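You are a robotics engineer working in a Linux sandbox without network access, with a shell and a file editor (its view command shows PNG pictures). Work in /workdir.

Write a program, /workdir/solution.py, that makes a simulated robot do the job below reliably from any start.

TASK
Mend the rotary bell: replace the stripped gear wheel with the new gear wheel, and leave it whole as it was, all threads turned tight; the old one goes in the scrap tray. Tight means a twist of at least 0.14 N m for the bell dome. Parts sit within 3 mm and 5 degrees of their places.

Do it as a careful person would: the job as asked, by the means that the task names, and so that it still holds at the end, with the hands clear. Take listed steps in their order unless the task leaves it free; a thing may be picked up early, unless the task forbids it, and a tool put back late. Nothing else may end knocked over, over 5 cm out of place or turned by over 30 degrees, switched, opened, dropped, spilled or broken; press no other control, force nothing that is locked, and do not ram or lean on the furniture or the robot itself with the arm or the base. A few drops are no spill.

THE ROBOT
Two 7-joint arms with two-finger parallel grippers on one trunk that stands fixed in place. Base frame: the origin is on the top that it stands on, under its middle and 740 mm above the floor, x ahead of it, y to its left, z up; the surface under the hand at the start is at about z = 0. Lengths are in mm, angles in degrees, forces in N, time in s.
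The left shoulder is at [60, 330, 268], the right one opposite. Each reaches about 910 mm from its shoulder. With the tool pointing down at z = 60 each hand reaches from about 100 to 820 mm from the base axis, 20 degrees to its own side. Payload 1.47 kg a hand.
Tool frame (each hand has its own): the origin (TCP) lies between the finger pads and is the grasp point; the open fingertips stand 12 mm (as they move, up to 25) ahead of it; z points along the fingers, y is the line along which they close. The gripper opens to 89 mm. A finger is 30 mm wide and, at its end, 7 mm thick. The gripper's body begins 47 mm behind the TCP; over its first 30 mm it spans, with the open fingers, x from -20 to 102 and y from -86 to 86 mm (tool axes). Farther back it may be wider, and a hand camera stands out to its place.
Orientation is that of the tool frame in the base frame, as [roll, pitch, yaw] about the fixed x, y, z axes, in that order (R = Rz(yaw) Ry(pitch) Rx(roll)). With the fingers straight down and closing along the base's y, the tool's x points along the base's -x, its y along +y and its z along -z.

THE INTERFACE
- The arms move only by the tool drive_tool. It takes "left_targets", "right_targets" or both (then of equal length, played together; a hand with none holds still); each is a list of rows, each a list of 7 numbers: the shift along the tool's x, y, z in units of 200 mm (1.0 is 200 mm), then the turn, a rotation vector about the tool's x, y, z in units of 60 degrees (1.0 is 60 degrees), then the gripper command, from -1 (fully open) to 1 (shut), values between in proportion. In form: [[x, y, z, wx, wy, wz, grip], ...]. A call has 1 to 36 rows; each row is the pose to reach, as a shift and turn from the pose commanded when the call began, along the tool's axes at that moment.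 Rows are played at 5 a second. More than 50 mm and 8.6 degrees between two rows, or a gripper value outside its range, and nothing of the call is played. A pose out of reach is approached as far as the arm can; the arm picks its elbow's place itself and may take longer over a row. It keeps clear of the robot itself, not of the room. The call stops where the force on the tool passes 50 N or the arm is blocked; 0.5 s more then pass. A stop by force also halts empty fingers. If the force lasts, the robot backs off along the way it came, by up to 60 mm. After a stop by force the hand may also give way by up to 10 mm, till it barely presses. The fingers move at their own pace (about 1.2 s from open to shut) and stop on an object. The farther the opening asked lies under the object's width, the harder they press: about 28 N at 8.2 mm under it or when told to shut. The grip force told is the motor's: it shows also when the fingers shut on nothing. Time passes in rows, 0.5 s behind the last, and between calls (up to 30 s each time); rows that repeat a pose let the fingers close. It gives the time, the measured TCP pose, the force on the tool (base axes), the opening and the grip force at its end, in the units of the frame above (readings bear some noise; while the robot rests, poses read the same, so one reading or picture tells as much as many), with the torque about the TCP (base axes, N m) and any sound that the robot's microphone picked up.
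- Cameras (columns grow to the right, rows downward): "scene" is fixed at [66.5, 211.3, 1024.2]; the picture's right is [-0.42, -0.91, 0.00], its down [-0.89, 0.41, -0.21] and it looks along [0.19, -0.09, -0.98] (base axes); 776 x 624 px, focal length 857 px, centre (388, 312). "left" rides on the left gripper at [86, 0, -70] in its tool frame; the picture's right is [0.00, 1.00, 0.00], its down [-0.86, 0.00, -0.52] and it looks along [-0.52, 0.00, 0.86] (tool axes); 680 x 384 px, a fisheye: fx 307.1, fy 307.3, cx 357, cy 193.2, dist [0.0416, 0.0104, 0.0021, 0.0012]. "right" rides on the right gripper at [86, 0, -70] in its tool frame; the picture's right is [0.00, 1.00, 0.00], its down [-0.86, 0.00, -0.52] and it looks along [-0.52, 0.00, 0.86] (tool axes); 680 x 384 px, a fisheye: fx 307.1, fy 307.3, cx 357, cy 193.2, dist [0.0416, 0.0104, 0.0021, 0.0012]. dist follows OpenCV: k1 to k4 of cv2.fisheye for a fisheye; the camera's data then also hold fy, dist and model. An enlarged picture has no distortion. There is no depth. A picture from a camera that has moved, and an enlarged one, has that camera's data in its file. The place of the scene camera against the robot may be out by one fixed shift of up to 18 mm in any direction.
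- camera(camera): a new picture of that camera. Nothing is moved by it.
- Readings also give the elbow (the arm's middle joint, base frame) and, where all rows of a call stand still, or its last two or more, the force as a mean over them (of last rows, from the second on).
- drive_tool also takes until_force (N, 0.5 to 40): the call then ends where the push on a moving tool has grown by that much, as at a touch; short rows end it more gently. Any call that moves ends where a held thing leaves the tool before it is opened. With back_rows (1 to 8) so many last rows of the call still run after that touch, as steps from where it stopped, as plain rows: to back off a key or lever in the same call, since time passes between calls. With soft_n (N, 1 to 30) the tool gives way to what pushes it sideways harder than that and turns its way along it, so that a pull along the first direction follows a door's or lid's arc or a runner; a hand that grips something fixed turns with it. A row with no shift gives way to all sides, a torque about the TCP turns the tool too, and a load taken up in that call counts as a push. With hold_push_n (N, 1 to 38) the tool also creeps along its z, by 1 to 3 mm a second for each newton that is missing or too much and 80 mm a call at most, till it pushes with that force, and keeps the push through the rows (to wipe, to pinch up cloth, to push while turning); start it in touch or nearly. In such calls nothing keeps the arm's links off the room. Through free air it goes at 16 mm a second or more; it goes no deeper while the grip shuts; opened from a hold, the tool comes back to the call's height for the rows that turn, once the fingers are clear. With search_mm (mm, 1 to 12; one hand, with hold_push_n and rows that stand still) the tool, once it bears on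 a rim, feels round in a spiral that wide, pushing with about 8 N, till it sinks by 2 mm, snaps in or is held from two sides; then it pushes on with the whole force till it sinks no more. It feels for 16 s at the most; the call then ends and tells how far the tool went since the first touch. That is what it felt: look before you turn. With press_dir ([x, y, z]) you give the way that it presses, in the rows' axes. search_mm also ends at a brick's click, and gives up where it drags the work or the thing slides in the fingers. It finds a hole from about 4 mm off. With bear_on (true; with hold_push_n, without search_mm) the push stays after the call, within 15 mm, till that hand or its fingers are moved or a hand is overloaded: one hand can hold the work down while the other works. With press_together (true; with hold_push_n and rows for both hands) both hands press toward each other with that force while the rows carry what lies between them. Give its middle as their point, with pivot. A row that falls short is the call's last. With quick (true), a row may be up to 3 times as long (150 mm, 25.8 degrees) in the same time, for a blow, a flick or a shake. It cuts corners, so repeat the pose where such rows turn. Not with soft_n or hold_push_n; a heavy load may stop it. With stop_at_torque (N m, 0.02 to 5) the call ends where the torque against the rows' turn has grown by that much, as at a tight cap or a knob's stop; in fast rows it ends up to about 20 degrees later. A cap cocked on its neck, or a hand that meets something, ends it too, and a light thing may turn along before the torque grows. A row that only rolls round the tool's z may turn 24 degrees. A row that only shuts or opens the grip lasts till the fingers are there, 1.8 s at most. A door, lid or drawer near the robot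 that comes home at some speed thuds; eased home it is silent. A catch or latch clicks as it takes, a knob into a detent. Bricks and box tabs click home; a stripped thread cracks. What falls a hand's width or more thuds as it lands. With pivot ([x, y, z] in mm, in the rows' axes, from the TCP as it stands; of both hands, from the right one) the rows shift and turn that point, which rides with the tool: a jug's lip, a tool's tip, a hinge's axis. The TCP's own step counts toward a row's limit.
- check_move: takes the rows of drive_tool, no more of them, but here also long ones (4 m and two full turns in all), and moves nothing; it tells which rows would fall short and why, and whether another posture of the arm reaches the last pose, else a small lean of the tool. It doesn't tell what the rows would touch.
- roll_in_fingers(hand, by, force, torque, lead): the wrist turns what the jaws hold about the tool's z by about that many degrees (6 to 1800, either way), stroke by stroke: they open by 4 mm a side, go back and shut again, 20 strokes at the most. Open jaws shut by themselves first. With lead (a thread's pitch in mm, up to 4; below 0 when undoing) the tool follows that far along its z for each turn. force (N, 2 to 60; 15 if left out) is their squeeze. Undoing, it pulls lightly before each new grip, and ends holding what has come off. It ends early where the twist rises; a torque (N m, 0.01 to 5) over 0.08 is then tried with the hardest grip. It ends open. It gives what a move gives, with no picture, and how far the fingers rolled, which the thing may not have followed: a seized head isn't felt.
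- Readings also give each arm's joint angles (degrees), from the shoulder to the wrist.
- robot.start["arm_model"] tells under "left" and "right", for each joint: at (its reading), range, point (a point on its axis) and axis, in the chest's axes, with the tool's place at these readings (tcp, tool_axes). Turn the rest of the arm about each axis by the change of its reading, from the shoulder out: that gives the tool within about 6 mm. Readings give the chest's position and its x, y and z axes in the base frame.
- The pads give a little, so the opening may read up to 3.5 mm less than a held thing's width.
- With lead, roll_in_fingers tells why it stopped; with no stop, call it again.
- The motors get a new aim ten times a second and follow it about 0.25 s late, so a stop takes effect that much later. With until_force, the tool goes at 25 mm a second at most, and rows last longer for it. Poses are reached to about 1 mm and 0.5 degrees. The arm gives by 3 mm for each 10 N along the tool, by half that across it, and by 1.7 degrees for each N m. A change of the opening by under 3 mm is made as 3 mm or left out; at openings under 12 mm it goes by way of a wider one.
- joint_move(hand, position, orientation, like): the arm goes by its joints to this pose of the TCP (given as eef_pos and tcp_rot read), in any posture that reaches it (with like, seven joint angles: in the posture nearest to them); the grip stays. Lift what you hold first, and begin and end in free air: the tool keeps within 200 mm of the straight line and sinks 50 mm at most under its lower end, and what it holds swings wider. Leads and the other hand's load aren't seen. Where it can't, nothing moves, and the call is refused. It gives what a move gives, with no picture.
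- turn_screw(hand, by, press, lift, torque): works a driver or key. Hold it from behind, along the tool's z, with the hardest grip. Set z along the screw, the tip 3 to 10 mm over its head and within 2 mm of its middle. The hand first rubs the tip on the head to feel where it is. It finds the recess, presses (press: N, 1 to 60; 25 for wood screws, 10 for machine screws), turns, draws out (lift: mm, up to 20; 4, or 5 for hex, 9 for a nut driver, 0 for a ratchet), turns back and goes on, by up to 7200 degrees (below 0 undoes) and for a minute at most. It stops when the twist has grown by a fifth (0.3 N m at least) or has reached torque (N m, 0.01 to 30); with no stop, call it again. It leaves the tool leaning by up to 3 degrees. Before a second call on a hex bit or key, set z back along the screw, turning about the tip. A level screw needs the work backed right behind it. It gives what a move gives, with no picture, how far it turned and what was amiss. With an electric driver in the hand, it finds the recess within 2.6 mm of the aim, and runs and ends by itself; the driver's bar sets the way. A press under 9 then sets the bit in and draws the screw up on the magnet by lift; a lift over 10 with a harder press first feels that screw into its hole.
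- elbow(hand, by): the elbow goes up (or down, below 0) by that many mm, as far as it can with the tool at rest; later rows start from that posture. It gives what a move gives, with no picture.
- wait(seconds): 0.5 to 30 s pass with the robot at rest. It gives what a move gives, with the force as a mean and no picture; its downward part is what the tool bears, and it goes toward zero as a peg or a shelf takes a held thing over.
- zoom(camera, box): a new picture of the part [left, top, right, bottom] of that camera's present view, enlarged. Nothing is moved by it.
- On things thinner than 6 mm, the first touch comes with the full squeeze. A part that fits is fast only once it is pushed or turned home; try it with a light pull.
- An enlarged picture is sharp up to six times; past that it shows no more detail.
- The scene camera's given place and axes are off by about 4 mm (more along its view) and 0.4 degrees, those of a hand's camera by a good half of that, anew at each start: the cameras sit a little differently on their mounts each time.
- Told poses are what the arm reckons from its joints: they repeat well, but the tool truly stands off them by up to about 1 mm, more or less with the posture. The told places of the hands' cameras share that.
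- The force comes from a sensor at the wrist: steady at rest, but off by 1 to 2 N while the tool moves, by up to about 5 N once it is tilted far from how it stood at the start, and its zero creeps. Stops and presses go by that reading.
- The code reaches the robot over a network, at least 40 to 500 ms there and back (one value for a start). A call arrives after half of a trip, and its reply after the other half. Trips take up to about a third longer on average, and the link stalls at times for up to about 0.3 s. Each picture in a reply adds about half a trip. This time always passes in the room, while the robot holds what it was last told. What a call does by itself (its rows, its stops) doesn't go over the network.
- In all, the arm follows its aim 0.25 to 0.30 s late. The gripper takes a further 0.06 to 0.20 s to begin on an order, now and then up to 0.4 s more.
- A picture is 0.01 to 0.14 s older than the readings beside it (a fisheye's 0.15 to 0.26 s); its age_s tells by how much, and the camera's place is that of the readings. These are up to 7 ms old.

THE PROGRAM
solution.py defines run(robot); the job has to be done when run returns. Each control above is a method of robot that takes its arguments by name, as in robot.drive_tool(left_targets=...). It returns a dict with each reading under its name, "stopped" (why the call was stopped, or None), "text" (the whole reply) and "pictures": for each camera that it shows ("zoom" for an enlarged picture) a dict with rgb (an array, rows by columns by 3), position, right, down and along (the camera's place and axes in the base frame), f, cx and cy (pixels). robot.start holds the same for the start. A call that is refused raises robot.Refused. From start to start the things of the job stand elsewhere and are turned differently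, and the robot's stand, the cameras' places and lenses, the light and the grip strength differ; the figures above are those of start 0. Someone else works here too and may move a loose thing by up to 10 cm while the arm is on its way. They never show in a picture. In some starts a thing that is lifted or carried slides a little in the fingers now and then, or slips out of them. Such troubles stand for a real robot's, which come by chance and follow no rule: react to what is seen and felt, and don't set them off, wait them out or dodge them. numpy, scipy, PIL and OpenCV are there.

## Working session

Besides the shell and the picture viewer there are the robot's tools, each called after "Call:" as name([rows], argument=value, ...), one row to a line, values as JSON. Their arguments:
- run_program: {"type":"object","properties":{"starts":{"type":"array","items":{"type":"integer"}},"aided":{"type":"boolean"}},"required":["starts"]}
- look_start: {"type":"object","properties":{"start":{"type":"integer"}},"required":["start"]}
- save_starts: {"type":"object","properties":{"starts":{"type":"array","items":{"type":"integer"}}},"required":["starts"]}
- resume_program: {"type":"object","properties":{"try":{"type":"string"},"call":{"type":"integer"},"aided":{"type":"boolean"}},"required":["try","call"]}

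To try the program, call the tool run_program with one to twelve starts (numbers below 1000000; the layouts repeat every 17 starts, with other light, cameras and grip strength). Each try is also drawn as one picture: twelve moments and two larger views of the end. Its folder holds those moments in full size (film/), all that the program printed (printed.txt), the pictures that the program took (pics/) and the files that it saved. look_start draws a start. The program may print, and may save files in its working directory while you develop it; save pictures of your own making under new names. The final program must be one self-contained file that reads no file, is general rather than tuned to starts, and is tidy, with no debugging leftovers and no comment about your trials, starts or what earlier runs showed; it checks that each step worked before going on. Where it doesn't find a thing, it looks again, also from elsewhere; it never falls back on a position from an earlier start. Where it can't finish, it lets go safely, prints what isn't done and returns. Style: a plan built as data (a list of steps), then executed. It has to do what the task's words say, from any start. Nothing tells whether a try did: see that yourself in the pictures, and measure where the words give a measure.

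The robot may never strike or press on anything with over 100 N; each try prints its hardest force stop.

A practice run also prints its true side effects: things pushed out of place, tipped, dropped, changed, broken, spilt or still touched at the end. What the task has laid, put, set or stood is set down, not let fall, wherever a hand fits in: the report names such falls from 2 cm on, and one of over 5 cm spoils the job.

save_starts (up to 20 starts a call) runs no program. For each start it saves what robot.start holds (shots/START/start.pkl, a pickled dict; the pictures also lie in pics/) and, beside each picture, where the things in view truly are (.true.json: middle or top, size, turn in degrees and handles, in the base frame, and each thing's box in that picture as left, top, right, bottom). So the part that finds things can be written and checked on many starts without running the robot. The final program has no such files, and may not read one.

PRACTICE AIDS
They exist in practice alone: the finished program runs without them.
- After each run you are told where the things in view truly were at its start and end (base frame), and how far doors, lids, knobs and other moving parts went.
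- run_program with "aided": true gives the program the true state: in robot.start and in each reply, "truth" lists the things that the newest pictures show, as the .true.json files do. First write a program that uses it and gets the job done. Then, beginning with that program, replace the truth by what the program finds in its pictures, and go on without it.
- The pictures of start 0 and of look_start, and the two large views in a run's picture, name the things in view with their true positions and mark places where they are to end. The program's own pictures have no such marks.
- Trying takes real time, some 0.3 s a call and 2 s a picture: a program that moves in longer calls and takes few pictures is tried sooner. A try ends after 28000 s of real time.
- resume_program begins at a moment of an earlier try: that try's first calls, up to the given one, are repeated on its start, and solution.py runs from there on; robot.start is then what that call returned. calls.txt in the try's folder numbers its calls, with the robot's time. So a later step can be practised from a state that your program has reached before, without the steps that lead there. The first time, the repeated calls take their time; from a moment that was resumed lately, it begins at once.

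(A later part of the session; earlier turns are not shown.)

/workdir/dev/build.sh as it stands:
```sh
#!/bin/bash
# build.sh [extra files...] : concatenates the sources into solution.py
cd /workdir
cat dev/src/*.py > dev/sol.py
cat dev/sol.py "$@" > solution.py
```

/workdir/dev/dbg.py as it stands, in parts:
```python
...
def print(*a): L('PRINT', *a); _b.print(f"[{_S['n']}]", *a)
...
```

```bash
cd /workdir; cat dev/src/d_survey.py dev/src/e_arm.py
```

```text
# -------------------------------------------------------------- colour survey

CELL = 2.0
MAP_X, MAP_Y = np.arange(-20, 640, CELL), np.arange(-460, 580, CELL)
MAP_POINTS = np.stack(np.meshgrid(MAP_X, MAP_Y, [0.0], indexing="ij"), axis=-1)[:, :, 0]

# Each tint is (log red/green, log blue/green) less that of the table top, and a tolerance.
TINTS = {"table": ((0.0, 0.0), 0.11), "pale": ((0.29, -0.27), 0.17), "wood": ((0.55, -0.65), 0.24),
         "red": ((1.45, -0.2), 0.6), "brass": ((0.53, -1.3), 0.4), "brown": ((0.7, -0.77), 0.25)}


def disc(radius):
    cells = np.arange(-int(radius / CELL), int(radius / CELL) + 1) * CELL
    return (np.hypot(*np.meshgrid(cells, cells)) <= radius).astype(np.uint8)


def share_within(mask, radius):
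    """For each cell, the share of the cells within this radius that are in the mask."""
    return cv2.filter2D(mask.astype(np.float32), -1, disc(radius) / disc(radius).sum())


def clearance(mask):
    """For each cell, how far it is to the nearest cell in the mask."""
    return CELL * cv2.distanceTransform((~mask).astype(np.uint8), cv2.DIST_L2, 5)


def map_cell(points):
    cells = np.round((np.asarray(points)[..., :2] - MAP_POINTS[0, 0, :2]) / CELL).astype(int)
    return tuple(np.moveaxis(np.clip(cells, 0, [len(MAP_X) - 1, len(MAP_Y) - 1]), -1, 0))


def map_box(pose, length, width):
    return (np.abs(pose.inverse().apply(MAP_POINTS)[..., :2]) < [length / 2, width / 2]).all(axis=-1)


def map_range(point):
    return np.linalg.norm(MAP_POINTS[..., :2] - point[:2], axis=-1)


class TopView:
    """A wide view laid flat on the level plane at height z."""

    def __init__(self, view, z):
        points = MAP_POINTS + [0, 0, z]
        local = view.camera.inverse().apply(points)
        self.seen = (view.sees(points) & (local[..., 2] > 0.6 * np.linalg.norm(local, axis=-1))
                     & (local[..., 1] < 0.07 * local[..., 2]))
        pixels = view.project(points).astype(np.float32)
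        rgb = cv2.remap(cv2.GaussianBlur(view.rgb, (0, 0), 0.7), pixels[..., 0], pixels[..., 1], cv2.INTER_LINEAR)
        red, green, blue = np.moveaxis(np.log(rgb + 4), -1, 0)
        colour = np.stack([red - green, blue - green, green], axis=-1)
        blueness = (blue - red)[self.seen]
        self.colour = colour - np.median(colour[self.seen][blueness >= np.percentile(blueness, 60)], axis=0)

    def mask(self, tint):
        centre, tolerance = TINTS[tint]
        darkest, brightest = {"table": (-0.7, 0.4), "pale": (-0.1, 2.0)}.get(tint, (-1.6, 1.0))
        return (self.seen & (np.linalg.norm(self.colour[..., :2] - centre, axis=-1) < tolerance)
                & (self.colour[..., 2] > darkest) & (self.colour[..., 2] < brightest))

    def spots(self, tint, radius):
        """The middles of small patches of this tint, the likeliest first."""
        mask = self.mask(tint)
        inner, outer = 0.85 * radius, 1.7 * radius + 6
        score = share_within(mask, inner) - np.abs(share_within(mask, outer) * outer ** 2 / radius ** 2 - 1) / 3
        score = cv2.GaussianBlur(score, (0, 0), 0.15 * radius / CELL + 0.5)
        peaks = (score > 0.3) & (score == cv2.dilate(score, disc(2 * radius)))
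        return MAP_POINTS[peaks][np.argsort(-score[peaks])]

    def oblong(self, tint, length, width):
        """The pose (x along its length) of a wholly seen patch of this tint and size, or None."""
        mask = cv2.morphologyEx(self.mask(tint).astype(np.uint8), cv2.MORPH_CLOSE, disc(4))
        mask = cv2.morphologyEx(mask, cv2.MORPH_OPEN, disc(4))
        margin = clearance(~self.seen)
        for contour in cv2.findContours(mask, cv2.RETR_EXTERNAL, cv2.CHAIN_APPROX_NONE)[0]:
            (column, row), sides, angle = cv2.minAreaRect(contour)
            misfit = abs(max(sides) * CELL - length) / length + abs(min(sides) * CELL - width) / width
            if misfit < 0.35 and margin[contour[:, 0, 1], contour[:, 0, 0]].min() > 2 * CELL:
                return upright(MAP_POINTS[round(row), round(column)], 90 * (sides[0] > sides[1]) - angle)
        return None


# ----------------------------------------------------------------------- arm

class Mishap(Exception):
    """Something went wrong that another try may put right."""


class Arm:
    """One arm, with a running estimate (aim) of the pose that it is commanded to."""

    def __init__(self, robot, side):
        self.robot, self.side = robot, side
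        self.reading = robot.start
        self.aim = self.pose
        self.jaw = self.opening
        self.held_width = None

    def read(self, name):
        return np.array(self.reading[f"{self.side}_{name}"], float)

    @property
    def pose(self):
        return Pose(self.read("eef_pos"), Rotation.from_euler("xyz", self.read("tcp_rot"), degrees=True).as_matrix())

    @property
    def yaw(self):
        """The hand's yaw, counted on as the last joint is wound."""
        wound = self.read("joint angles")[6] + 165
        return wound + wrap(self.aim.yaw + 180 - wound)

    @property
    def opening(self):
        return float(self.read("opening"))

    @property
    def force(self):
        return self.read("wrist_force")

    @property
    def stopped(self):
        return self.reading["stopped"] or ""

    def row(self, pose):
        step = self.aim.inverse() @ pose
        values = [*(step.p / 200), *(turn_vector(step.R) / 60), np.clip(1 - 2 * self.jaw / 89, -1, 1)]
        return [round(float(value), 6) for value in values]

    def follow(self, path, loaded=False, **options):
        """Plays these poses; under load the arm is meant to stand off its aim."""
        start, goal = self.aim, path[-1]
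        self.reading = self.robot.drive_tool(**{f"{self.side}_targets": [self.row(pose) for pose in path]}, **options)
        reached = self.pose
        if "row's line" in self.stopped and np.linalg.norm(goal.p - start.p) > 1:
            way = goal.p - start.p
            self.aim = Pose(start.p + way * np.clip((reached.p - start.p) @ way / (way @ way), 0, 1), reached.R)
        elif self.stopped or (not loaded and np.linalg.norm(reached.p - goal.p) > 4):
            self.aim = reached
        else:
            trust = 0.0 if loaded else 0.6
            self.aim = Pose(goal.p + trust * (reached.p - goal.p),
                            turn(*(trust * turn_vector(reached.R @ goal.R.T))) @ goal.R)
        if self.held_width and self.opening < self.held_width - 4:
            self.held_width = None
            raise Mishap("the part slipped out of the fingers")

    def drive(self, goal, step=40.0, settle=1, **options):
        """A straight move that may end early, at a touch."""
        start = self.aim
        shift, twist = goal.p - start.p, turn_vector(goal.R @ start.R.T)
        count = min(36 - settle, max(1, math.ceil(max(np.linalg.norm(shift) / step, np.linalg.norm(twist) / 8))))
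        path = [Pose(start.p + share * shift, turn(*(share * twist)) @ start.R)
                for share in np.arange(1, count + 1) / count]
        self.follow(path + [goal] * settle, **options)

    def move(self, goal, step=40.0, **options):
        """A straight move that has to arrive."""
        for _ in range(3):
            self.drive(goal, step, **options)
            if np.linalg.norm(self.pose.p - goal.p) < 3 and "left the tool" not in self.stopped:
                return
            if "force" in self.stopped or "blocked" in self.stopped:
                break
        raise Mishap(f"the hand did not get to {np.round(goal.p)}: {self.stopped or 'out of reach'}")

    def centre_on(self, goal, tolerance=0.45):
        """Corrects what a move has left over."""
        for _ in range(3):
            if np.linalg.norm(self.pose.p - goal.p) < tolerance:
                return
            self.drive(goal)

    def swing(self, yaw):
        """Rolls the hand about its own axis to this yaw."""
        for _ in range(5):
            angle = float(np.clip(yaw - self.yaw, -170, 170))
            if abs(angle) < 8:
                return
            count = math.ceil(abs(angle) / 20)
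            self.follow([self.aim @ Pose(R=turn(z=-angle * k / count)) for k in range(1, count + 1)])
        raise Mishap("the wrist did not turn")

    def grip(self, opening):
        self.jaw, self.held_width = opening, None
        self.follow([self.aim], loaded=True)

    def roll(self, **options):
        self.reading = self.robot.roll_in_fingers(hand=self.side, **options)
        self.aim, self.jaw, self.held_width = self.pose, self.opening, None

    def reaches(self, point, yaw):
        """Whether the hand can roll to this yaw and then go to this point."""
        roll = [0.0, 0.0, float(self.yaw - yaw) / 60]
        row = self.row(hand_pose(point, yaw))
        rows = [[0.0, 0.0, 0.0, *roll, row[6]], [*row[:3], *roll, row[6]]]
        return "every row is in reach" in self.robot.check_move(**{f"{self.side}_targets": rows})["text"]

    def press(self, floor, limit):
        """Pushes down, yielding sideways, till the TCP is at the floor, something snaps or the push is at the limit.

        Ends without load where the tool got to, and tells whether a snap was heard.
        """
        zero, lean, snapped = self.force, np.zeros(2), False
        level = self.aim.R
        for _ in range(30):
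            push = self.force - zero
            if snapped or push[2] > limit or self.pose.p[2] < floor:
                break
            lean += 0.08 * push[:2]
            self.drive(self.aim.shifted([*(0.15 * push[:2] + lean), -1.5]), step=0.8, settle=2, loaded=True)
            snapped = "snap" in self.reading["text"]
        self.drive(Pose(self.pose.p, level), step=3, loaded=True)
        return snapped or "snap" in self.reading["text"]
```

```bash
cd /workdir; cat dev/src/f_job.py
```

```text
# ------------------------------------------------------------ parts and seats

@dataclass(frozen=True)
class Part:
    name: str
    outline: Callable
    tint: str
    radius: float           # of a circle round it
    height: float
    width: float            # between the pads
    spare: float            # how much wider the fingers open to take it
    grip_height: float      # of the TCP above its foot
    period: float           # the turn after which it looks the same; 0 if it is round


DOME = Part("bell dome", dome_outline, "pale", 29, 28, 58, 17, 24.0, 0)
COLLAR = Part("retaining collar", collar_outline, "red", 6, 8, 12, 14, 26.8, 0)
STRIKER = Part("striker", striker_outline, "brass", 22.5, 18, 16, 12, 36.5, 180)
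OLD_GEAR = Part("stripped gear wheel", gear_outline, "brown", 10.4, 11, 20, 11, 30.7, TOOTH_PITCH)
NEW_GEAR = Part("new gear wheel", gear_outline, "pale", 10.4, 11, 20, 11, 30.7, TOOTH_PITCH)


@dataclass(frozen=True)
class Seat:
    name: str
    on: str                 # "bell", "board", "tray" or "table"
    height: float           # of the part's foot when it is home
    lead: float = 0.0       # how far above that the part meets the post, pin or peg
    play: float = 1.3       # how much higher it may be let go


TABLE = Seat("table", "table", 0.0, play=2.5)
TRAY = Seat("scrap tray", "tray", 4.0, play=2.5)
MIDDLE_PEG = Seat("middle peg", "board", BOARD_TOP, PEGS["middle peg"][1], play=2.0)
TALL_PEG = Seat("tall peg", "board", BOARD_TOP, PEGS["tall peg"][1], play=2.0)
PIN = Seat("gear pin", "bell", 54.8, 11.0)
POST_FOOT = Seat("foot of the post", "bell", 55.0, POST_TOP - 55.0)
POST_GROOVE = Seat("groove of the post", "bell", 71.0, POST_TOP - 71.0, play=3.0)
THREAD = Seat("thread of the post", "bell", 60.0, 5.0, play=3.2)

BOARD_SIZE, TRAY_SIZE = (140, 60), (110, 80)
CRUISE = 142.0              # TCP height at which any held part clears the bell
SURVEY_HEIGHT = 320.0
USUAL_YAW = 90.0
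YAW_RANGE = (0.0, 300.0)    # what the wrist can be rolled to
SHOULDER = np.array([60.0, 330.0, 268.0])
GOOD_FIT = 0.4
THREAD_PITCH = 0.8
TIGHT = 0.2
TRIES = 5


def in_work_area(point):
    return 70 < point[0] < 500 and -330 < point[1] < 490 and distance(point, SHOULDER) > 120


def hand_envelope(opening):
    """Points round the fingers, their links, the gripper body and the camera, in the tool frame."""
    half = opening / 2
    slabs = [((-15, 15), half + 9, 25), ((-15, 15), half + 25, -5), ((-20, 102), half + 42, -47)]
    return np.array([[x, y, z] for (back, front), side, z in slabs
                     for x in np.linspace(back, front, 7) for y in np.linspace(-side, side, 9)])


# ------------------------------------------------------------ what is where

class Workshop:
    """The working arm, its camera and all that has been found."""

    def __init__(self, robot):
        self.robot = robot
        self.arm = Arm(robot, "left")
        self.correction = Pose()
        self.lens = View(robot.start["pictures"]["left"], self.correction, self.arm.opening)
        self.free = np.zeros(MAP_POINTS.shape[:2], bool)
        self.tall = np.zeros_like(self.free)
        self.bell = self.board = self.tray = None
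        self.work_yaw = USUAL_YAW
        self.places = {}        # where each part was last seen
        self.seats = {}         # what it sat on then
        self.homes = {}         # each bell seat, in the bell's frame
        self.held = self.grasp = None
        self.snapped = False

    # pictures

    def wide_view(self):
        picture = self.robot.camera(camera="left")["pictures"]["left"]
        return View(picture, self.correction, self.arm.opening)

    def close_view(self, point, radius):
        camera = self.arm.pose @ CAMERA_MOUNT @ self.correction
        size = np.array(self.lens.rgb.shape[1::-1])
        half = int(np.clip(self.lens.focal[0] * radius / np.linalg.norm(point - camera.p), 57, size[1] // 2 - 1))
        middle = np.clip(np.round(self.lens.project(point, camera)), half, size - half)
        box = [int(value) for value in (*(middle - half), *(middle + half))]
        picture = self.robot.zoom(camera="left", box=box)["pictures"]["zoom"]
        return View(picture, self.correction, self.arm.opening)

    def sight(self, part, expected, span, any_yaw=False):
        """The part's pose if it stands upright within this span of the expected one, else None."""
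        view = self.close_view(expected.p + [0, 0, part.height / 2], part.radius + span + 4)
        if part is STRIKER:
            spins = np.arange(-90, 90, 3.0) if any_yaw else np.arange(-9, 10, 3.0)
        else:
            spins = np.arange(-3, 3) * part.period / 6 if part.period else [0]
        fit = match(view, part.outline, [upright(expected.p, expected.yaw + spin) for spin in spins],
                    (span, span, 0), (9, 9, 0.5, 0, 0, 20 * bool(part.period)), step=0.4 + span / 60)
        return fit.pose if fit.score > GOOD_FIT else None

    def sight_on_seat(self, part, seat, target):
        """The part's pose, with its height and tilt, if it is on or just over its seat."""
        view = self.close_view(target.p + [0, 0, part.height / 2], part.radius + 8)
        spins = np.arange(-2, 3) * min(part.period / 5, 3.0) if part.period else [0]
        fit = match(view, part.outline, [target.spun(spin).raised(rise) for spin in spins for rise in (0, 2, 4)],
                    (3, 3, 0), (0.6, 0.6, 3, 3, 3, 20 * bool(part.period)) if seat.lead else (3, 3, 1, 3, 3, 20 * bool(part.period)),
                    step=0.4, expected=target)
        return fit.pose if fit.score > GOOD_FIT else None

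    def sight_in_hand(self):
        """Renews where the held part sits between the fingers."""
        part, tool = self.held, self.arm.pose
        view = self.close_view((tool @ self.grasp).apply([0, 0, part.height / 2]), part.radius + 10)
        expected, axes = view.tool @ self.grasp, view.tool.R
        spins = np.arange(-2, 3) * min(part.period / 5, 4.0) if part.period else [0]
        turning = 20 * bool(part.period)
        for span, leans in ((3, [0]), (9, np.arange(-24, 25, 8))):
            poses = [Pose(expected.p, turn(*(lean * axes[:, 1])) @ expected.R @ turn(z=spin))
                     for lean in leans for spin in spins]
            fit = match(view, part.outline, poses, (span, 0, span), (5, 0.5, 5, 0.3, 8, turning), 0.4, axes)
            if fit.score > GOOD_FIT + 0.15:
                break
        if fit.score < GOOD_FIT:
            raise Mishap(f"the {part.name} is not seen in the fingers")
        level = Pose(fit.pose.p, axes @ np.diag([-1.0, 1.0, -1.0]))
        seen = level.inverse() @ fit.pose
        if seen.tilt < 2.5:
            fit = refine([view], part.outline, level @ upright([0, 0, 0], seen.yaw), (5, 0.5, 5, 0, 0, turning), axes)
        self.grasp = view.tool.inverse() @ fit.pose

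    def sight_bell(self):
        view = self.close_view(self.bell.p + [0, 0, 65], 32)
        fit = match(view, base_outline, [self.bell], (2, 2, 0), (1.5, 1.5, 0, 0, 0, 0), step=0.4)
        if fit.score > 0.25:
            self.bell = fit.pose

    def sight_board(self, point, radius, span):
        """Renews the board's pose; tells whether it is still about where it was."""
        view = self.close_view(point, radius)
        spins = [0] if span < 5 else [half + spin for half in (0, 180) for spin in (-3, -1.5, 0, 1.5, 3)]
        fit = match(view, board_outline, [self.board.spun(spin) for spin in spins], (span, span, 0),
                    (span, span, 0.6, 0, 0, span / 3), step=0.4 + span / 25)
        if fit.score > GOOD_FIT:
            self.board = fit.pose
        return fit.score > GOOD_FIT

    # getting about

    def travel(self, point, yaw, height=CRUISE):
        """Goes over this point; the hand is swung only over the bell, where there is room."""
        arm = self.arm
        if arm.aim.p[2] < min(height, CRUISE) - 5:
            arm.move(arm.aim.at_height(CRUISE), step=20)
        if abs(yaw - arm.yaw) > 30:
            if self.bell and arm.aim.p[2] < SURVEY_HEIGHT - 10 and distance(arm.aim.p, self.bell.p) > 20:
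                arm.move(hand_pose([*self.bell.p[:2], arm.aim.p[2]], arm.yaw))
            arm.swing(yaw)
        arm.move(hand_pose([*point[:2], height], yaw), settle=2)

    def room_for_hand(self, point, opening, ignore):
        """The yaws at which the hand fits in at this point, the roomiest first."""
        low = ~self.free & ~ignore
        raised = self.tall | (map_range(self.bell.p) < 50) | (map_box(self.bell, 230, 60) & ~self.free)
        rooms = {"low": clearance(low), "raised": clearance(raised), "tall": clearance(self.tall)}
        merits = {}
        for yaw in np.arange(YAW_RANGE[0], YAW_RANGE[1] + 1, 15):
            points = hand_pose(point, yaw).apply(hand_envelope(opening))
            cells, z = map_cell(points), points[:, 2]
            room = np.select([z < 32, z < 95], [rooms["low"][cells], rooms["raised"][cells]], rooms["tall"][cells])
            merits[float(yaw)] = min(room.min(), 20) - np.mean(room < 4) * 100 - abs(yaw - self.work_yaw) / 40
        return sorted(merits, key=lambda yaw: -merits[yaw])

    def best_yaw(self, point, opening, ignore):
        for yaw in self.room_for_hand(point, opening, ignore):
            if self.arm.reaches(point, yaw):
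                return yaw
        raise Mishap(f"the place {np.round(point)} is out of reach")

    def free_spot(self, part):
        """A clear place on the table, near the bell, to put this part."""
        room = clearance(~self.free | self.tall)
        merit = np.minimum(room, part.radius + 60) - 0.05 * map_range(self.bell.p)
        merit[(map_range(SHOULDER) < 225) | (MAP_POINTS[..., 0] < 170) | (clearance(self.tall) < 95)] -= 100
        return upright(MAP_POINTS[np.unravel_index(merit.argmax(), merit.shape)])

    # searching

    def note_surface(self, view):
        """Updates the map of the bare table top and the places of the tray and the board."""
        top = TopView(view, 0)
        self.free[top.seen] = top.mask("table")[top.seen]
        tray = TopView(view, 24).oblong("red", *TRAY_SIZE)
        self.tray = tray or self.tray
        return tray

    def spot(self, part, view, floor):
        """The part's pose if this wide view, and a close one after it, show it standing at that height."""
        points = TopView(view, floor + 0.7 * part.height).spots(part.tint, 0.9 * min(part.radius, part.width * 0.7))
        for point in [point for point in points if in_work_area(point)][:3]:
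            pose = self.sight(part, upright(point + [0, 0, floor]), 10, any_yaw=True)
            if pose:
                return pose
        return None

    def stations(self, near=None):
        """Goes to one lookout after another and gives the wide view from each."""
        lookouts = [(290, y, SURVEY_HEIGHT) for y in (330, 130, -70, -240)]
        if near is not None:
            lookouts.sort(key=lambda lookout: abs(lookout[1] + 50 - near[1]))
            lookouts.insert(0, (float(np.clip(near[0], 220, 340)), near[1] - 10, 260))
        lookouts += [(x, y, 280) for x, ys in ((210, (-160, 30)), (340, (230, 30, -160))) for y in ys]
        for x, y, z in lookouts:
            self.travel((x, y), USUAL_YAW, z)
            yield self.wide_view()

    def search(self, part, near):
        for view in self.stations(near):
            self.note_surface(view)
            pose = self.spot(part, view, 0.0)
            if pose:
                self.places[part], self.seats[part] = pose, TABLE
                return pose
        raise Mishap(f"the {part.name} is nowhere to be seen")


# -------------------------------------------------------------------- actions

def clear_idle_arm(shop):
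    """Takes the right hand up and out to its own side."""
    idle = Arm(shop.robot, "right")
    idle.move(idle.aim.at_height(max(idle.aim.p[2], 340)))
    idle.move(Pose([260, -500, 340], idle.aim.R))


def survey(shop):
    """Finds the bell, the board, the tray and the new gear wheel, and maps the bare table."""
    arm = shop.arm
    arm.move(arm.aim.at_height(max(arm.aim.p[2], SURVEY_HEIGHT)))
    arm.move(Pose([320, 330, SURVEY_HEIGHT], arm.aim.R))
    seen = np.zeros_like(shop.free)
    for count, view in enumerate(shop.stations(), 1):
        top = TopView(view, 0)
        shop.free |= top.mask("table")
        seen |= top.seen
        shop.board = shop.board or TopView(view, BOARD_TOP).oblong("wood", *BOARD_SIZE)
        shop.tray = shop.tray or TopView(view, 24).oblong("red", *TRAY_SIZE)
        for part, seat in ((DOME, THREAD), (NEW_GEAR, TABLE)):
            if not shop.places.get(part):
                shop.places[part], shop.seats[part] = shop.spot(part, view, seat.height), seat
        if count >= 3 and shop.board and shop.tray and all(shop.places.values()):
            break
    else:
        raise Mishap("the bell, the board, the tray and the new gear wheel are not all in sight")
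    shop.bell = shop.places[DOME].at_height(0)
    known = map_box(shop.tray, 150, 120) | map_box(shop.board, 160, 80) | (map_range(shop.bell.p) < 120)
    shop.tall = cv2.morphologyEx((seen & ~shop.free & ~known).astype(np.uint8), cv2.MORPH_OPEN, disc(16)) > 0


def measure_dome(shop):
    """Looks at the dome from three sides, which also tells how the camera sits on the hand."""
    views = []
    for yaw in (90, 180, 270):
        shop.travel(shop.bell.p, yaw, 150)
        views.append(shop.close_view(shop.bell.p + [0, 0, 74], 48))
    fit = calibrate(views, dome_outline, shop.bell.raised(THREAD.height))
    if fit.score < GOOD_FIT - 0.05:
        raise Mishap("the dome's outline is not clear")
    shop.correction = shop.correction @ fit.camera_change
    shop.places[DOME], shop.bell = fit.pose, fit.pose.at_height(0)
    shop.homes[THREAD] = upright([0, 0, THREAD.height])


def measure_works(shop):
    """Measures the opened bell, and the camera's place on the hand more finely."""
    shop.arm.grip(60)
    views = []
    for yaw, height in ((90, 200), (180, 135), (270, 135), (90, 135)):
        shop.travel(shop.bell.p, yaw, height)
        views.append(shop.close_view(shop.bell.p + [0, 0, 68], 36))
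    first = match(views[-1], base_and_collar_outline, [shop.bell.spun(spin) for spin in range(0, 360, 3)],
                  (2, 2, 0), (2, 2, 0, 0, 0, 5))
    fit = refine(views, base_and_collar_outline, first.pose, (2, 2, 0, 0, 0, 2),
                 camera_spread=(1, 1, 1.5, 0.25, 0.25, 0.25), reaches=(1.5, 1, 0.7, 0.5, 0.35, 0.25))
    if fit.score < GOOD_FIT - 0.1:
        raise Mishap("the opened bell's outline is not clear")
    shop.correction, shop.bell = shop.correction @ fit.camera_change, fit.pose
    shop.work_yaw = (shop.bell.yaw + 180 - 20) % 180 + 20
    striker = shop.sight(STRIKER, shop.bell.raised(POST_FOOT.height), 2, any_yaw=True)
    if not striker:
        raise Mishap("the striker is not seen in the bell")
    shop.homes[POST_GROOVE] = upright([0, 0, POST_GROOVE.height])
    shop.homes[POST_FOOT] = upright([0, 0, POST_FOOT.height], striker.yaw - shop.bell.yaw)
    for part, seat in ((COLLAR, POST_GROOVE), (STRIKER, POST_FOOT)):
        shop.places[part], shop.seats[part] = shop.bell @ shop.homes[seat], seat


def measure_pin(shop):
    """The stripped gear wheel shows where its pin stands and how the teeth lie."""
    shop.arm.grip(40)
    expected = shop.bell @ upright([14.5, 0, PIN.height])
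    shop.travel(expected.p, shop.work_yaw, 125)
    shop.sight_bell()
    gear = shop.sight(OLD_GEAR, expected, 4)
    if not gear:
        raise Mishap("the stripped gear wheel is not seen in the bell")
    shop.places[OLD_GEAR], shop.seats[OLD_GEAR] = gear, PIN
    shop.homes[PIN] = (shop.bell.inverse() @ gear).at_height(PIN.height)


def grasp_yaw(shop, part, pose):
    if part is STRIKER:
        return shop.work_yaw + wrap(pose.yaw - shop.work_yaw, 180)
    if shop.seats[part].on in ("bell", "board"):
        return shop.work_yaw
    return shop.best_yaw(pose.p + [0, 0, part.grip_height], part.width + part.spare,
                         map_range(pose.p) < part.radius + 10 + part.height / 2)


def find_board(shop):
    shop.travel(shop.board.p + 15 * heading(shop.work_yaw), shop.work_yaw)
    if shop.sight_board(shop.board.p, 88, 9):
        return
    for view in shop.stations(shop.board.p):
        shop.note_surface(view)
        board = TopView(view, BOARD_TOP).oblong("wood", *BOARD_SIZE)
        if board:
            shop.board = board
            shop.travel(shop.board.p + 15 * heading(shop.work_yaw), shop.work_yaw)
            if shop.sight_board(shop.board.p, 88, 9):
                return
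    raise Mishap("the board is nowhere to be seen")


def find_tray(shop):
    shop.travel([np.clip(shop.tray.p[0], 220, 340), shop.tray.p[1] + 10], USUAL_YAW, 190)
    if not shop.note_surface(shop.wide_view()) and not any(map(shop.note_surface, shop.stations(shop.tray.p))):
        raise Mishap("the scrap tray is nowhere to be seen")


def unscrew_dome(shop):
    arm = shop.arm
    for force in (30, 30, 45, 60, 60):
        arm.roll(by=-1800, force=force, lead=-THREAD_PITCH)
        if "come off" in arm.stopped:
            return
    raise Mishap("the dome does not come off its thread")


def pick_up(shop, part):
    """Looks at the part from close by, takes it and lifts it clear."""
    arm = shop.arm
    arm.grip(part.width + part.spare)
    pose = shop.places[part]
    screwed = shop.seats[part] is THREAD
    for _ in range(3):
        yaw = grasp_yaw(shop, part, pose)
        shop.travel(pose.p, yaw)
        if shop.seats[part].on != "bell":
            seen = shop.sight(part, pose, 12, any_yaw=False)
            if not seen:
                pose = shop.search(part, pose.p)
                continue
            pose = seen
        arm.move(hand_pose(pose.p + [0, 0, part.height + 55], yaw), step=25, settle=2)
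        seen = shop.sight(part, pose, 4)
        if seen:
            break
        pose = shop.search(part, pose.p)
    else:
        raise Mishap(f"the {part.name} is not where it was seen")
    pose = shop.places[part] = seen
    if part is STRIKER:
        yaw = grasp_yaw(shop, part, pose)
    grasp = hand_pose(pose.p + [0, 0, part.grip_height + 0.5 * screwed], yaw)
    arm.move(grasp.raised(6), step=8, until_force=5)
    arm.move(grasp, step=3, until_force=4)
    arm.centre_on(grasp)
    if screwed:
        unscrew_dome(shop)
    arm.grip(max(part.width - 10, 0))
    if abs(arm.opening - part.width + 0.5) > 2.5:
        raise Mishap(f"the fingers did not close on the {part.name}")
    shop.held, arm.held_width = part, part.width
    shop.grasp = grasp.inverse() @ pose
    arm.move(arm.aim.raised(shop.seats[part].lead + 8), step=3)


def find_seat(shop, part, seat):
    """Brings the held part over its seat and gives the pose that it is to have there."""
    arm = shop.arm
    yaw = shop.work_yaw
    if seat.on == "table":
        target = shop.free_spot(part)
        shop.travel(target.p, yaw)
    elif seat.on == "tray":
        find_tray(shop)
        target = shop.tray.at_height(seat.height)
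        yaw = shop.best_yaw(target.p + [0, 0, part.grip_height], part.width + part.spare,
                            map_box(shop.tray, *TRAY_SIZE))
        shop.travel(target.p, yaw)
    elif seat.on == "board":
        find_board(shop)
        peg = upright([PEGS[seat.name][0], 0, seat.height])
        target = shop.board @ peg
        arm.move(hand_pose([*target.p[:2], CRUISE], yaw))
        arm.move(hand_pose(target.p + [0, 0, part.grip_height + seat.lead + 35], yaw), step=25, settle=2)
        if not shop.sight_board(target.p, 36, 3):
            raise Mishap("the board is not where it was seen")
        target = shop.board @ peg
    else:
        target = shop.bell @ shop.homes[seat]
        shop.travel(target.p, 270 if seat is THREAD else yaw, 175 if seat is THREAD else CRUISE)
        shop.sight_bell()
        target = shop.bell @ shop.homes[seat]
    shop.sight_in_hand()
    carried = (hand_pose(target.p, arm.yaw) @ shop.grasp).yaw
    keeps_yaw = seat.on == "bell" and part.period
    return upright(target.p, carried + (wrap(target.yaw - carried, part.period) if keeps_yaw else 0))


def lower(shop, seat, target):
    """Lowers the held part onto its seat; tells whether it got home."""
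    arm = shop.arm
    home = target @ shop.grasp.inverse()
    arm.move(home.raised(max(seat.lead, 3) + 10), step=12, until_force=6)
    if seat.lead:
        for gap in (6, 3.5, 1.8):
            arm.move(home.raised(seat.lead + gap), step=3)
        arm.centre_on(home.raised(seat.lead + 1.8))
    for _ in range(4):
        arm.drive(home.raised(-2.5), step=1.3, until_force=3.5)
        left = arm.pose.p[2] - home.p[2]
        if left < seat.play:
            return True
        if not seat.lead or seat is THREAD:
            return False
        shop.snapped |= arm.press(arm.pose.p[2] - 1.5, 11 if seat is POST_GROOVE else 6)
        if arm.pose.p[2] - home.p[2] > left - 0.7:
            return False
        home = Pose([*arm.pose.p[:2], home.p[2]], home.R)
    return False


def start_thread(shop, target):
    """Turns the held dome onto the thread and tries it with a light pull."""
    arm = shop.arm
    zero, axis = arm.force, upright(target.p)
    arm.drive(arm.aim.raised(-1.0), loaded=True)
    for _ in range(2):
        start = axis.inverse() @ arm.aim
        arm.follow([axis @ upright([0, 0, -THREAD_PITCH * angle / 360], -angle) @ start
                    for angle in np.arange(8, 121, 8)], loaded=True, stop_at_torque=0.12)
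    rest = arm.aim
    arm.drive(rest.raised(3.5), step=0.6, settle=2, loaded=True)
    holds = (arm.force - zero)[2] < -2.5
    arm.drive(rest.raised(1.0), step=0.6, loaded=True)
    return holds


def set_down(shop, part, seat):
    """Puts the held part on its seat, lets go and looks whether it sits there."""
    arm = shop.arm
    target = find_seat(shop, part, seat)
    offsets = [np.zeros(3)] + [reach * heading(arm.yaw + angle) for reach in (1.0, 2.0) for angle in (0, 180, 90, 270)]
    for offset in offsets if seat.lead else offsets[:1]:
        if lower(shop, seat, target.shifted(offset)):
            break
        arm.move(arm.aim.raised(max(4, target.p[2] + seat.lead + 10 - (arm.aim @ shop.grasp).p[2])), step=3)
        shop.sight_in_hand()
    else:
        raise Mishap(f"the {part.name} does not go onto the {seat.name}")
    if seat is THREAD and not start_thread(shop, target):
        raise Mishap("the dome's thread did not take")
    shop.places[part], shop.seats[part], shop.held = target, seat, None
    arm.grip(part.width + part.spare)
    clear = hand_pose(target.p + [0, 0, part.height + 55], arm.yaw)
    arm.move(arm.aim.raised(12), step=4)
    arm.move(clear, step=15, settle=2)
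    seen = shop.sight_on_seat(part, seat, target)
    if not seen or seen.p[2] - target.p[2] > seat.play + 0.5 or (seat.lead and distance(seen.p, target.p) > 2):
        raise Mishap(f"the {part.name} is not seen on the {seat.name}")
    shop.places[part] = upright(seen.p, seen.yaw)
    if seat is TABLE:
        shop.free[map_range(seen.p) < part.radius] = False


def transfer(shop, part, seat):
    if not shop.arm.held_width:
        shop.held = None
        pick_up(shop, part)
    set_down(shop, part, seat)


def snap_collar(shop):
    """Presses the collar home with the fingertips on either side of the post."""
    arm = shop.arm
    home = shop.bell @ shop.homes[POST_GROOVE]
    touch = hand_pose(home.p + [0, 0, COLLAR.height + fingertip_lead(7)], shop.work_yaw)
    if not shop.snapped:
        arm.grip(16)
        shop.travel(home.p, shop.work_yaw, touch.p[2] + 20)
        arm.move(touch.raised(5), step=4, until_force=4)
        arm.centre_on(touch.raised(5))
        arm.grip(7)
        arm.drive(touch.raised(-1), step=1, until_force=3)
        shop.snapped = arm.press(touch.p[2] - 2.5, 34)
        arm.grip(20)
        arm.move(touch.raised(25), step=5, settle=2)
    seen = shop.sight_on_seat(COLLAR, POST_GROOVE, home)
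    if not seen or seen.p[2] - home.p[2] > (1.3 if shop.snapped else 0.5):
        shop.snapped = False
        raise Mishap("the collar has not snapped into its groove")


def tighten_dome(shop):
    """Screws the dome down, then takes it again and feels that it bears the twist."""
    arm = shop.arm
    grasp = hand_pose([*shop.bell.p[:2], shop.places[DOME].p[2] + DOME.grip_height + 0.3], 200)
    arm.grip(DOME.width + DOME.spare)
    shop.travel(grasp.p, 200)
    arm.move(grasp.raised(8), step=10, until_force=5)
    arm.move(grasp, step=3, until_force=4)
    arm.centre_on(grasp)
    for _ in range(3):
        arm.roll(by=1800, force=30, lead=THREAD_PITCH, torque=TIGHT)
        if "twist" in arm.stopped:
            break
    home = shop.bell @ shop.homes[THREAD]
    shop.places[DOME] = home
    grasp = hand_pose(home.p + [0, 0, DOME.grip_height + 0.3], arm.yaw)
    arm.move(grasp, step=2)
    arm.centre_on(grasp)
    zero = arm.read("ft_torque")[2]
    arm.grip(DOME.width - 10)
    twist = 0.0
    for _ in range(12):
        twist = arm.read("ft_torque")[2] - zero
        if twist > TIGHT - 0.02:
            break
        arm.drive(arm.aim.spun(-0.6), settle=2, loaded=True)
    arm.grip(DOME.width + DOME.spare)
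    arm.move(grasp.raised(60), step=10, settle=2)
    seen = shop.sight_on_seat(DOME, THREAD, home)
    if twist < TIGHT - 0.02 or not seen or seen.p[2] - home.p[2] > 1.5:
        raise Mishap("the dome is not tight")


def stand_clear(shop):
    shop.travel(shop.bell.p, shop.arm.yaw, 250)


# ----------------------------------------------------------------------- plan

PLAN = [
    ("take the right hand out of the way", clear_idle_arm),
    ("find the things", survey),
    ("measure the bell", measure_dome),
    ("unscrew the dome and set it aside", transfer, DOME, TABLE),
    ("measure the opened bell", measure_works),
    ("put the collar on its peg", transfer, COLLAR, MIDDLE_PEG),
    ("put the striker on its peg", transfer, STRIKER, TALL_PEG),
    ("measure the gear's pin", measure_pin),
    ("put the stripped gear wheel in the scrap tray", transfer, OLD_GEAR, TRAY),
    ("fit the new gear wheel", transfer, NEW_GEAR, PIN),
    ("put the striker back", transfer, STRIKER, POST_FOOT),
    ("put the collar back", transfer, COLLAR, POST_GROOVE),
    ("snap the collar home", snap_collar),
    ("start the dome on its thread", transfer, DOME, THREAD),
    ("turn the dome tight", tighten_dome),
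    ("take the hand clear", stand_clear),
]


def attempt(shop, words, action, *arguments):
    """Carries out one step of the plan, trying again after a mishap; tells whether it was done."""
    for _ in range(TRIES):
        try:
            action(shop, *arguments)
            return True
        except (Mishap, shop.robot.Refused) as mishap:
            print(f"{words}: {mishap}")
    return False


def run(robot):
    shop = Workshop(robot)
    for index, step in enumerate(PLAN):
        if not attempt(shop, *step):
            print("Not done: " + "; ".join(words for words, *_ in PLAN[index:]))
            return
    print("The bell is mended.")
```

```bash
cd /workdir; dev/build.sh dev/dbg.py; python -c "import solution; print('ok')"; rm -f log.txt
```

```text
ok
```

Call:
run_program(starts=[1,0,17], aided=true)

```text
start 1: the program ran to its end; ended at 615 s after 317 calls; force stops 0; side effects: none; picture: runs/020_start1/film.png
truly, at the start (base frame, mm): new gear wheel middle [408.0, 33.0, 6.0], turned -35.0 degrees; bell dome middle [318.0, 170.0, 74.0], turned -90.0 degrees; bell scrap top [207.0, 149.0, 4.0], turned 43.0 degrees; thumb lever middle [296.0, 186.0, 56.0], turned to -0.0 degrees (shut 0.0, open 24.0); blue plug middle [387.0, -138.0, 6.0], turned 90.0 degrees; scrap tray middle [207.0, 149.0, 13.0], turned 43.0 degrees; blue lead middle [288.0, -170.0, 3.0]; bell parts board middle [388.0, 340.0, 10.0], turned -90.0 degrees; blue plug middle [387.0, -202.0, 6.0], turned 90.0 degrees; bell leaflet middle [605.0, 295.0, 133.0], turned -90.0 degrees; black plug middle [387.0, -248.0, 6.0], turned 90.0 degrees
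truly, at the end (base frame, mm): new gear wheel middle [318.0, 155.0, 61.0], turned -35.0 degrees; bell striker middle [318.0, 170.0, 64.0], turned -90.0 degrees; retaining collar middle [318.0, 170.0, 75.0], turned -87.0 degrees; bell dome middle [318.0, 170.0, 74.0], turned -80.0 degrees; stripped gear wheel middle [208.0, 149.0, 10.0], turned -135.0 degrees; bell scrap top [207.0, 149.0, 4.0], turned 43.0 degrees; thumb lever middle [296.0, 186.0, 56.0], turned to -0.0 degrees (shut 0.0, open 24.0); scrap tray middle [207.0, 149.0, 13.0], turned 43.0 degrees; bell parts board middle [388.0, 339.0, 10.0], turned -90.0 degrees; bell leaflet middle [605.0, 295.0, 133.0], turned -90.0 degrees; white plug middle [387.0, -357.0, 6.0], turned 90.0 degrees; blue plug middle [387.0, -138.0, 6.0], turned 90.0 degrees; black lead middle [288.0, -280.0, 3.0]; black plug middle [387.0, -312.0, 6.0], turned 90.0 degrees; blue lead middle [288.0, -170.0, 3.0]; black plug middle [387.0, -248.0, 6.0], turned 90.0 degrees
truly, parts that move: thumb lever turns from 0 (shut) to 24 (open) degrees: -0 at the start, -0 to -0 on the way, -0 at the end
[317] The bell is mended.
calls 317 t 615.0

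start 0: the program ran to its end; ended at 825 s after 483 calls; force stops 0; side effects: none; picture: runs/020_start0/film.png
truly, at the start (base frame, mm): new gear wheel middle [189.0, 12.0, 6.0], turned -35.0 degrees; bell dome middle [318.0, 120.0, 74.0], turned -90.0 degrees; bell scrap top [278.0, -78.0, 4.0], turned 83.0 degrees; bell parts board middle [388.0, 290.0, 10.0], turned -90.0 degrees; bell leaflet middle [584.0, 202.0, 133.0], turned -100.0 degrees; scrap tray middle [278.0, -78.0, 13.0], turned 83.0 degrees; thumb lever middle [296.0, 136.0, 56.0], turned to -0.0 degrees (shut 0.0, open 24.0); blue plug middle [387.0, -188.0, 6.0], turned 90.0 degrees; blue plug middle [387.0, -252.0, 6.0], turned 90.0 degrees; blue lead middle [288.0, -220.0, 3.0]; black plug middle [387.0, -298.0, 6.0], turned 90.0 degrees; pedal ball race middle [328.0, 650.0, 23.0], turned -90.0 degrees; black lead middle [288.0, -330.0, 3.0]; black plug middle [387.0, -362.0, 6.0], turned 90.0 degrees; pedal ball race middle [265.0, 643.0, 23.0], turned -90.0 degrees
truly, at the end (base frame, mm): new gear wheel middle [318.0, 106.0, 61.0], turned -33.0 degrees; bell dome middle [318.0, 120.0, 74.0], turned 52.0 degrees; stripped gear wheel middle [278.0, -80.0, 10.0], turned -16.0 degrees; bell scrap top [278.0, -78.0, 4.0], turned 83.0 degrees; thumb lever middle [296.0, 136.0, 56.0], turned to -0.0 degrees (shut 0.0, open 24.0); bell parts board middle [389.0, 289.0, 10.0], turned -91.0 degrees; scrap tray middle [278.0, -78.0, 13.0], turned 83.0 degrees; bell leaflet middle [584.0, 202.0, 133.0], turned -100.0 degrees; white plug middle [387.0, -407.0, 6.0], turned 90.0 degrees; black lead middle [288.0, -330.0, 3.0]; black plug middle [387.0, -362.0,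 6.0], turned 90.0 degrees; blue plug middle [387.0, -188.0, 6.0], turned 90.0 degrees; black plug middle [387.0, -298.0, 6.0], turned 90.0 degrees; blue lead middle [288.0, -220.0, 3.0]; blue plug middle [387.0, -252.0, 6.0], turned 90.0 degrees
truly, parts that move: thumb lever turns from 0 (shut) to 24 (open) degrees: -0 at the start, -0 to -0 on the way, -0 at the end
[298] fit the new gear wheel: the new gear wheel does not go onto the gear pin
[483] The bell is mended.
calls 483 t 824.9

start 17: the program ran to its end; ended at 582 s after 332 calls; force stops 0; side effects: none; picture: runs/020_start17/film.png
truly, at the start (base frame, mm): new gear wheel middle [189.0, 12.0, 6.0], turned -35.0 degrees; bell dome middle [318.0, 120.0, 74.0], turned -90.0 degrees; bell scrap top [278.0, -78.0, 4.0], turned 83.0 degrees; thumb lever middle [296.0, 136.0, 56.0], turned to -0.0 degrees (shut 0.0, open 24.0); scrap tray middle [278.0, -78.0, 13.0], turned 83.0 degrees; blue plug middle [387.0, -188.0, 6.0], turned 90.0 degrees; bell parts board middle [388.0, 290.0, 10.0], turned -90.0 degrees; blue lead middle [288.0, -220.0, 3.0]; blue plug middle [387.0, -252.0, 6.0], turned 90.0 degrees; bell leaflet middle [584.0, 202.0, 133.0], turned -100.0 degrees; black plug middle [387.0, -298.0, 6.0], turned 90.0 degrees; black lead middle [288.0, -330.0, 3.0]
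truly, at the end (base frame, mm): new gear wheel middle [318.0, 106.0, 61.0], turned -36.0 degrees; bell dome middle [318.0, 120.0, 74.0], turned -30.0 degrees; stripped gear wheel middle [278.0, -78.0, 10.0], turned -15.0 degrees; bell scrap top [278.0, -78.0, 4.0], turned 83.0 degrees; thumb lever middle [296.0, 136.0, 56.0], turned to -0.0 degrees (shut 0.0, open 24.0); bell parts board middle [388.0, 290.0, 10.0], turned -90.0 degrees; scrap tray middle [278.0, -78.0, 13.0], turned 83.0 degrees; bell leaflet middle [584.0, 202.0, 133.0], turned -100.0 degrees; white plug middle [387.0, -407.0, 6.0], turned 90.0 degrees; black lead middle [288.0, -330.0, 3.0]; black plug middle [387.0, -362.0, 6.0], turned 90.0 degrees; blue plug middle [387.0, -188.0, 6.0], turned 90.0 degrees; black plug middle [387.0, -298.0, 6.0], turned 90.0 degrees; blue lead middle [288.0, -220.0, 3.0]; blue plug middle [387.0, -252.0, 6.0], turned 90.0 degrees
truly, parts that move: thumb lever turns from 0 (shut) to 24 (open) degrees: -0 at the start, -0 to -0 on the way, -0 at the end
[332] The bell is mended.
calls 332 t 582.1
```

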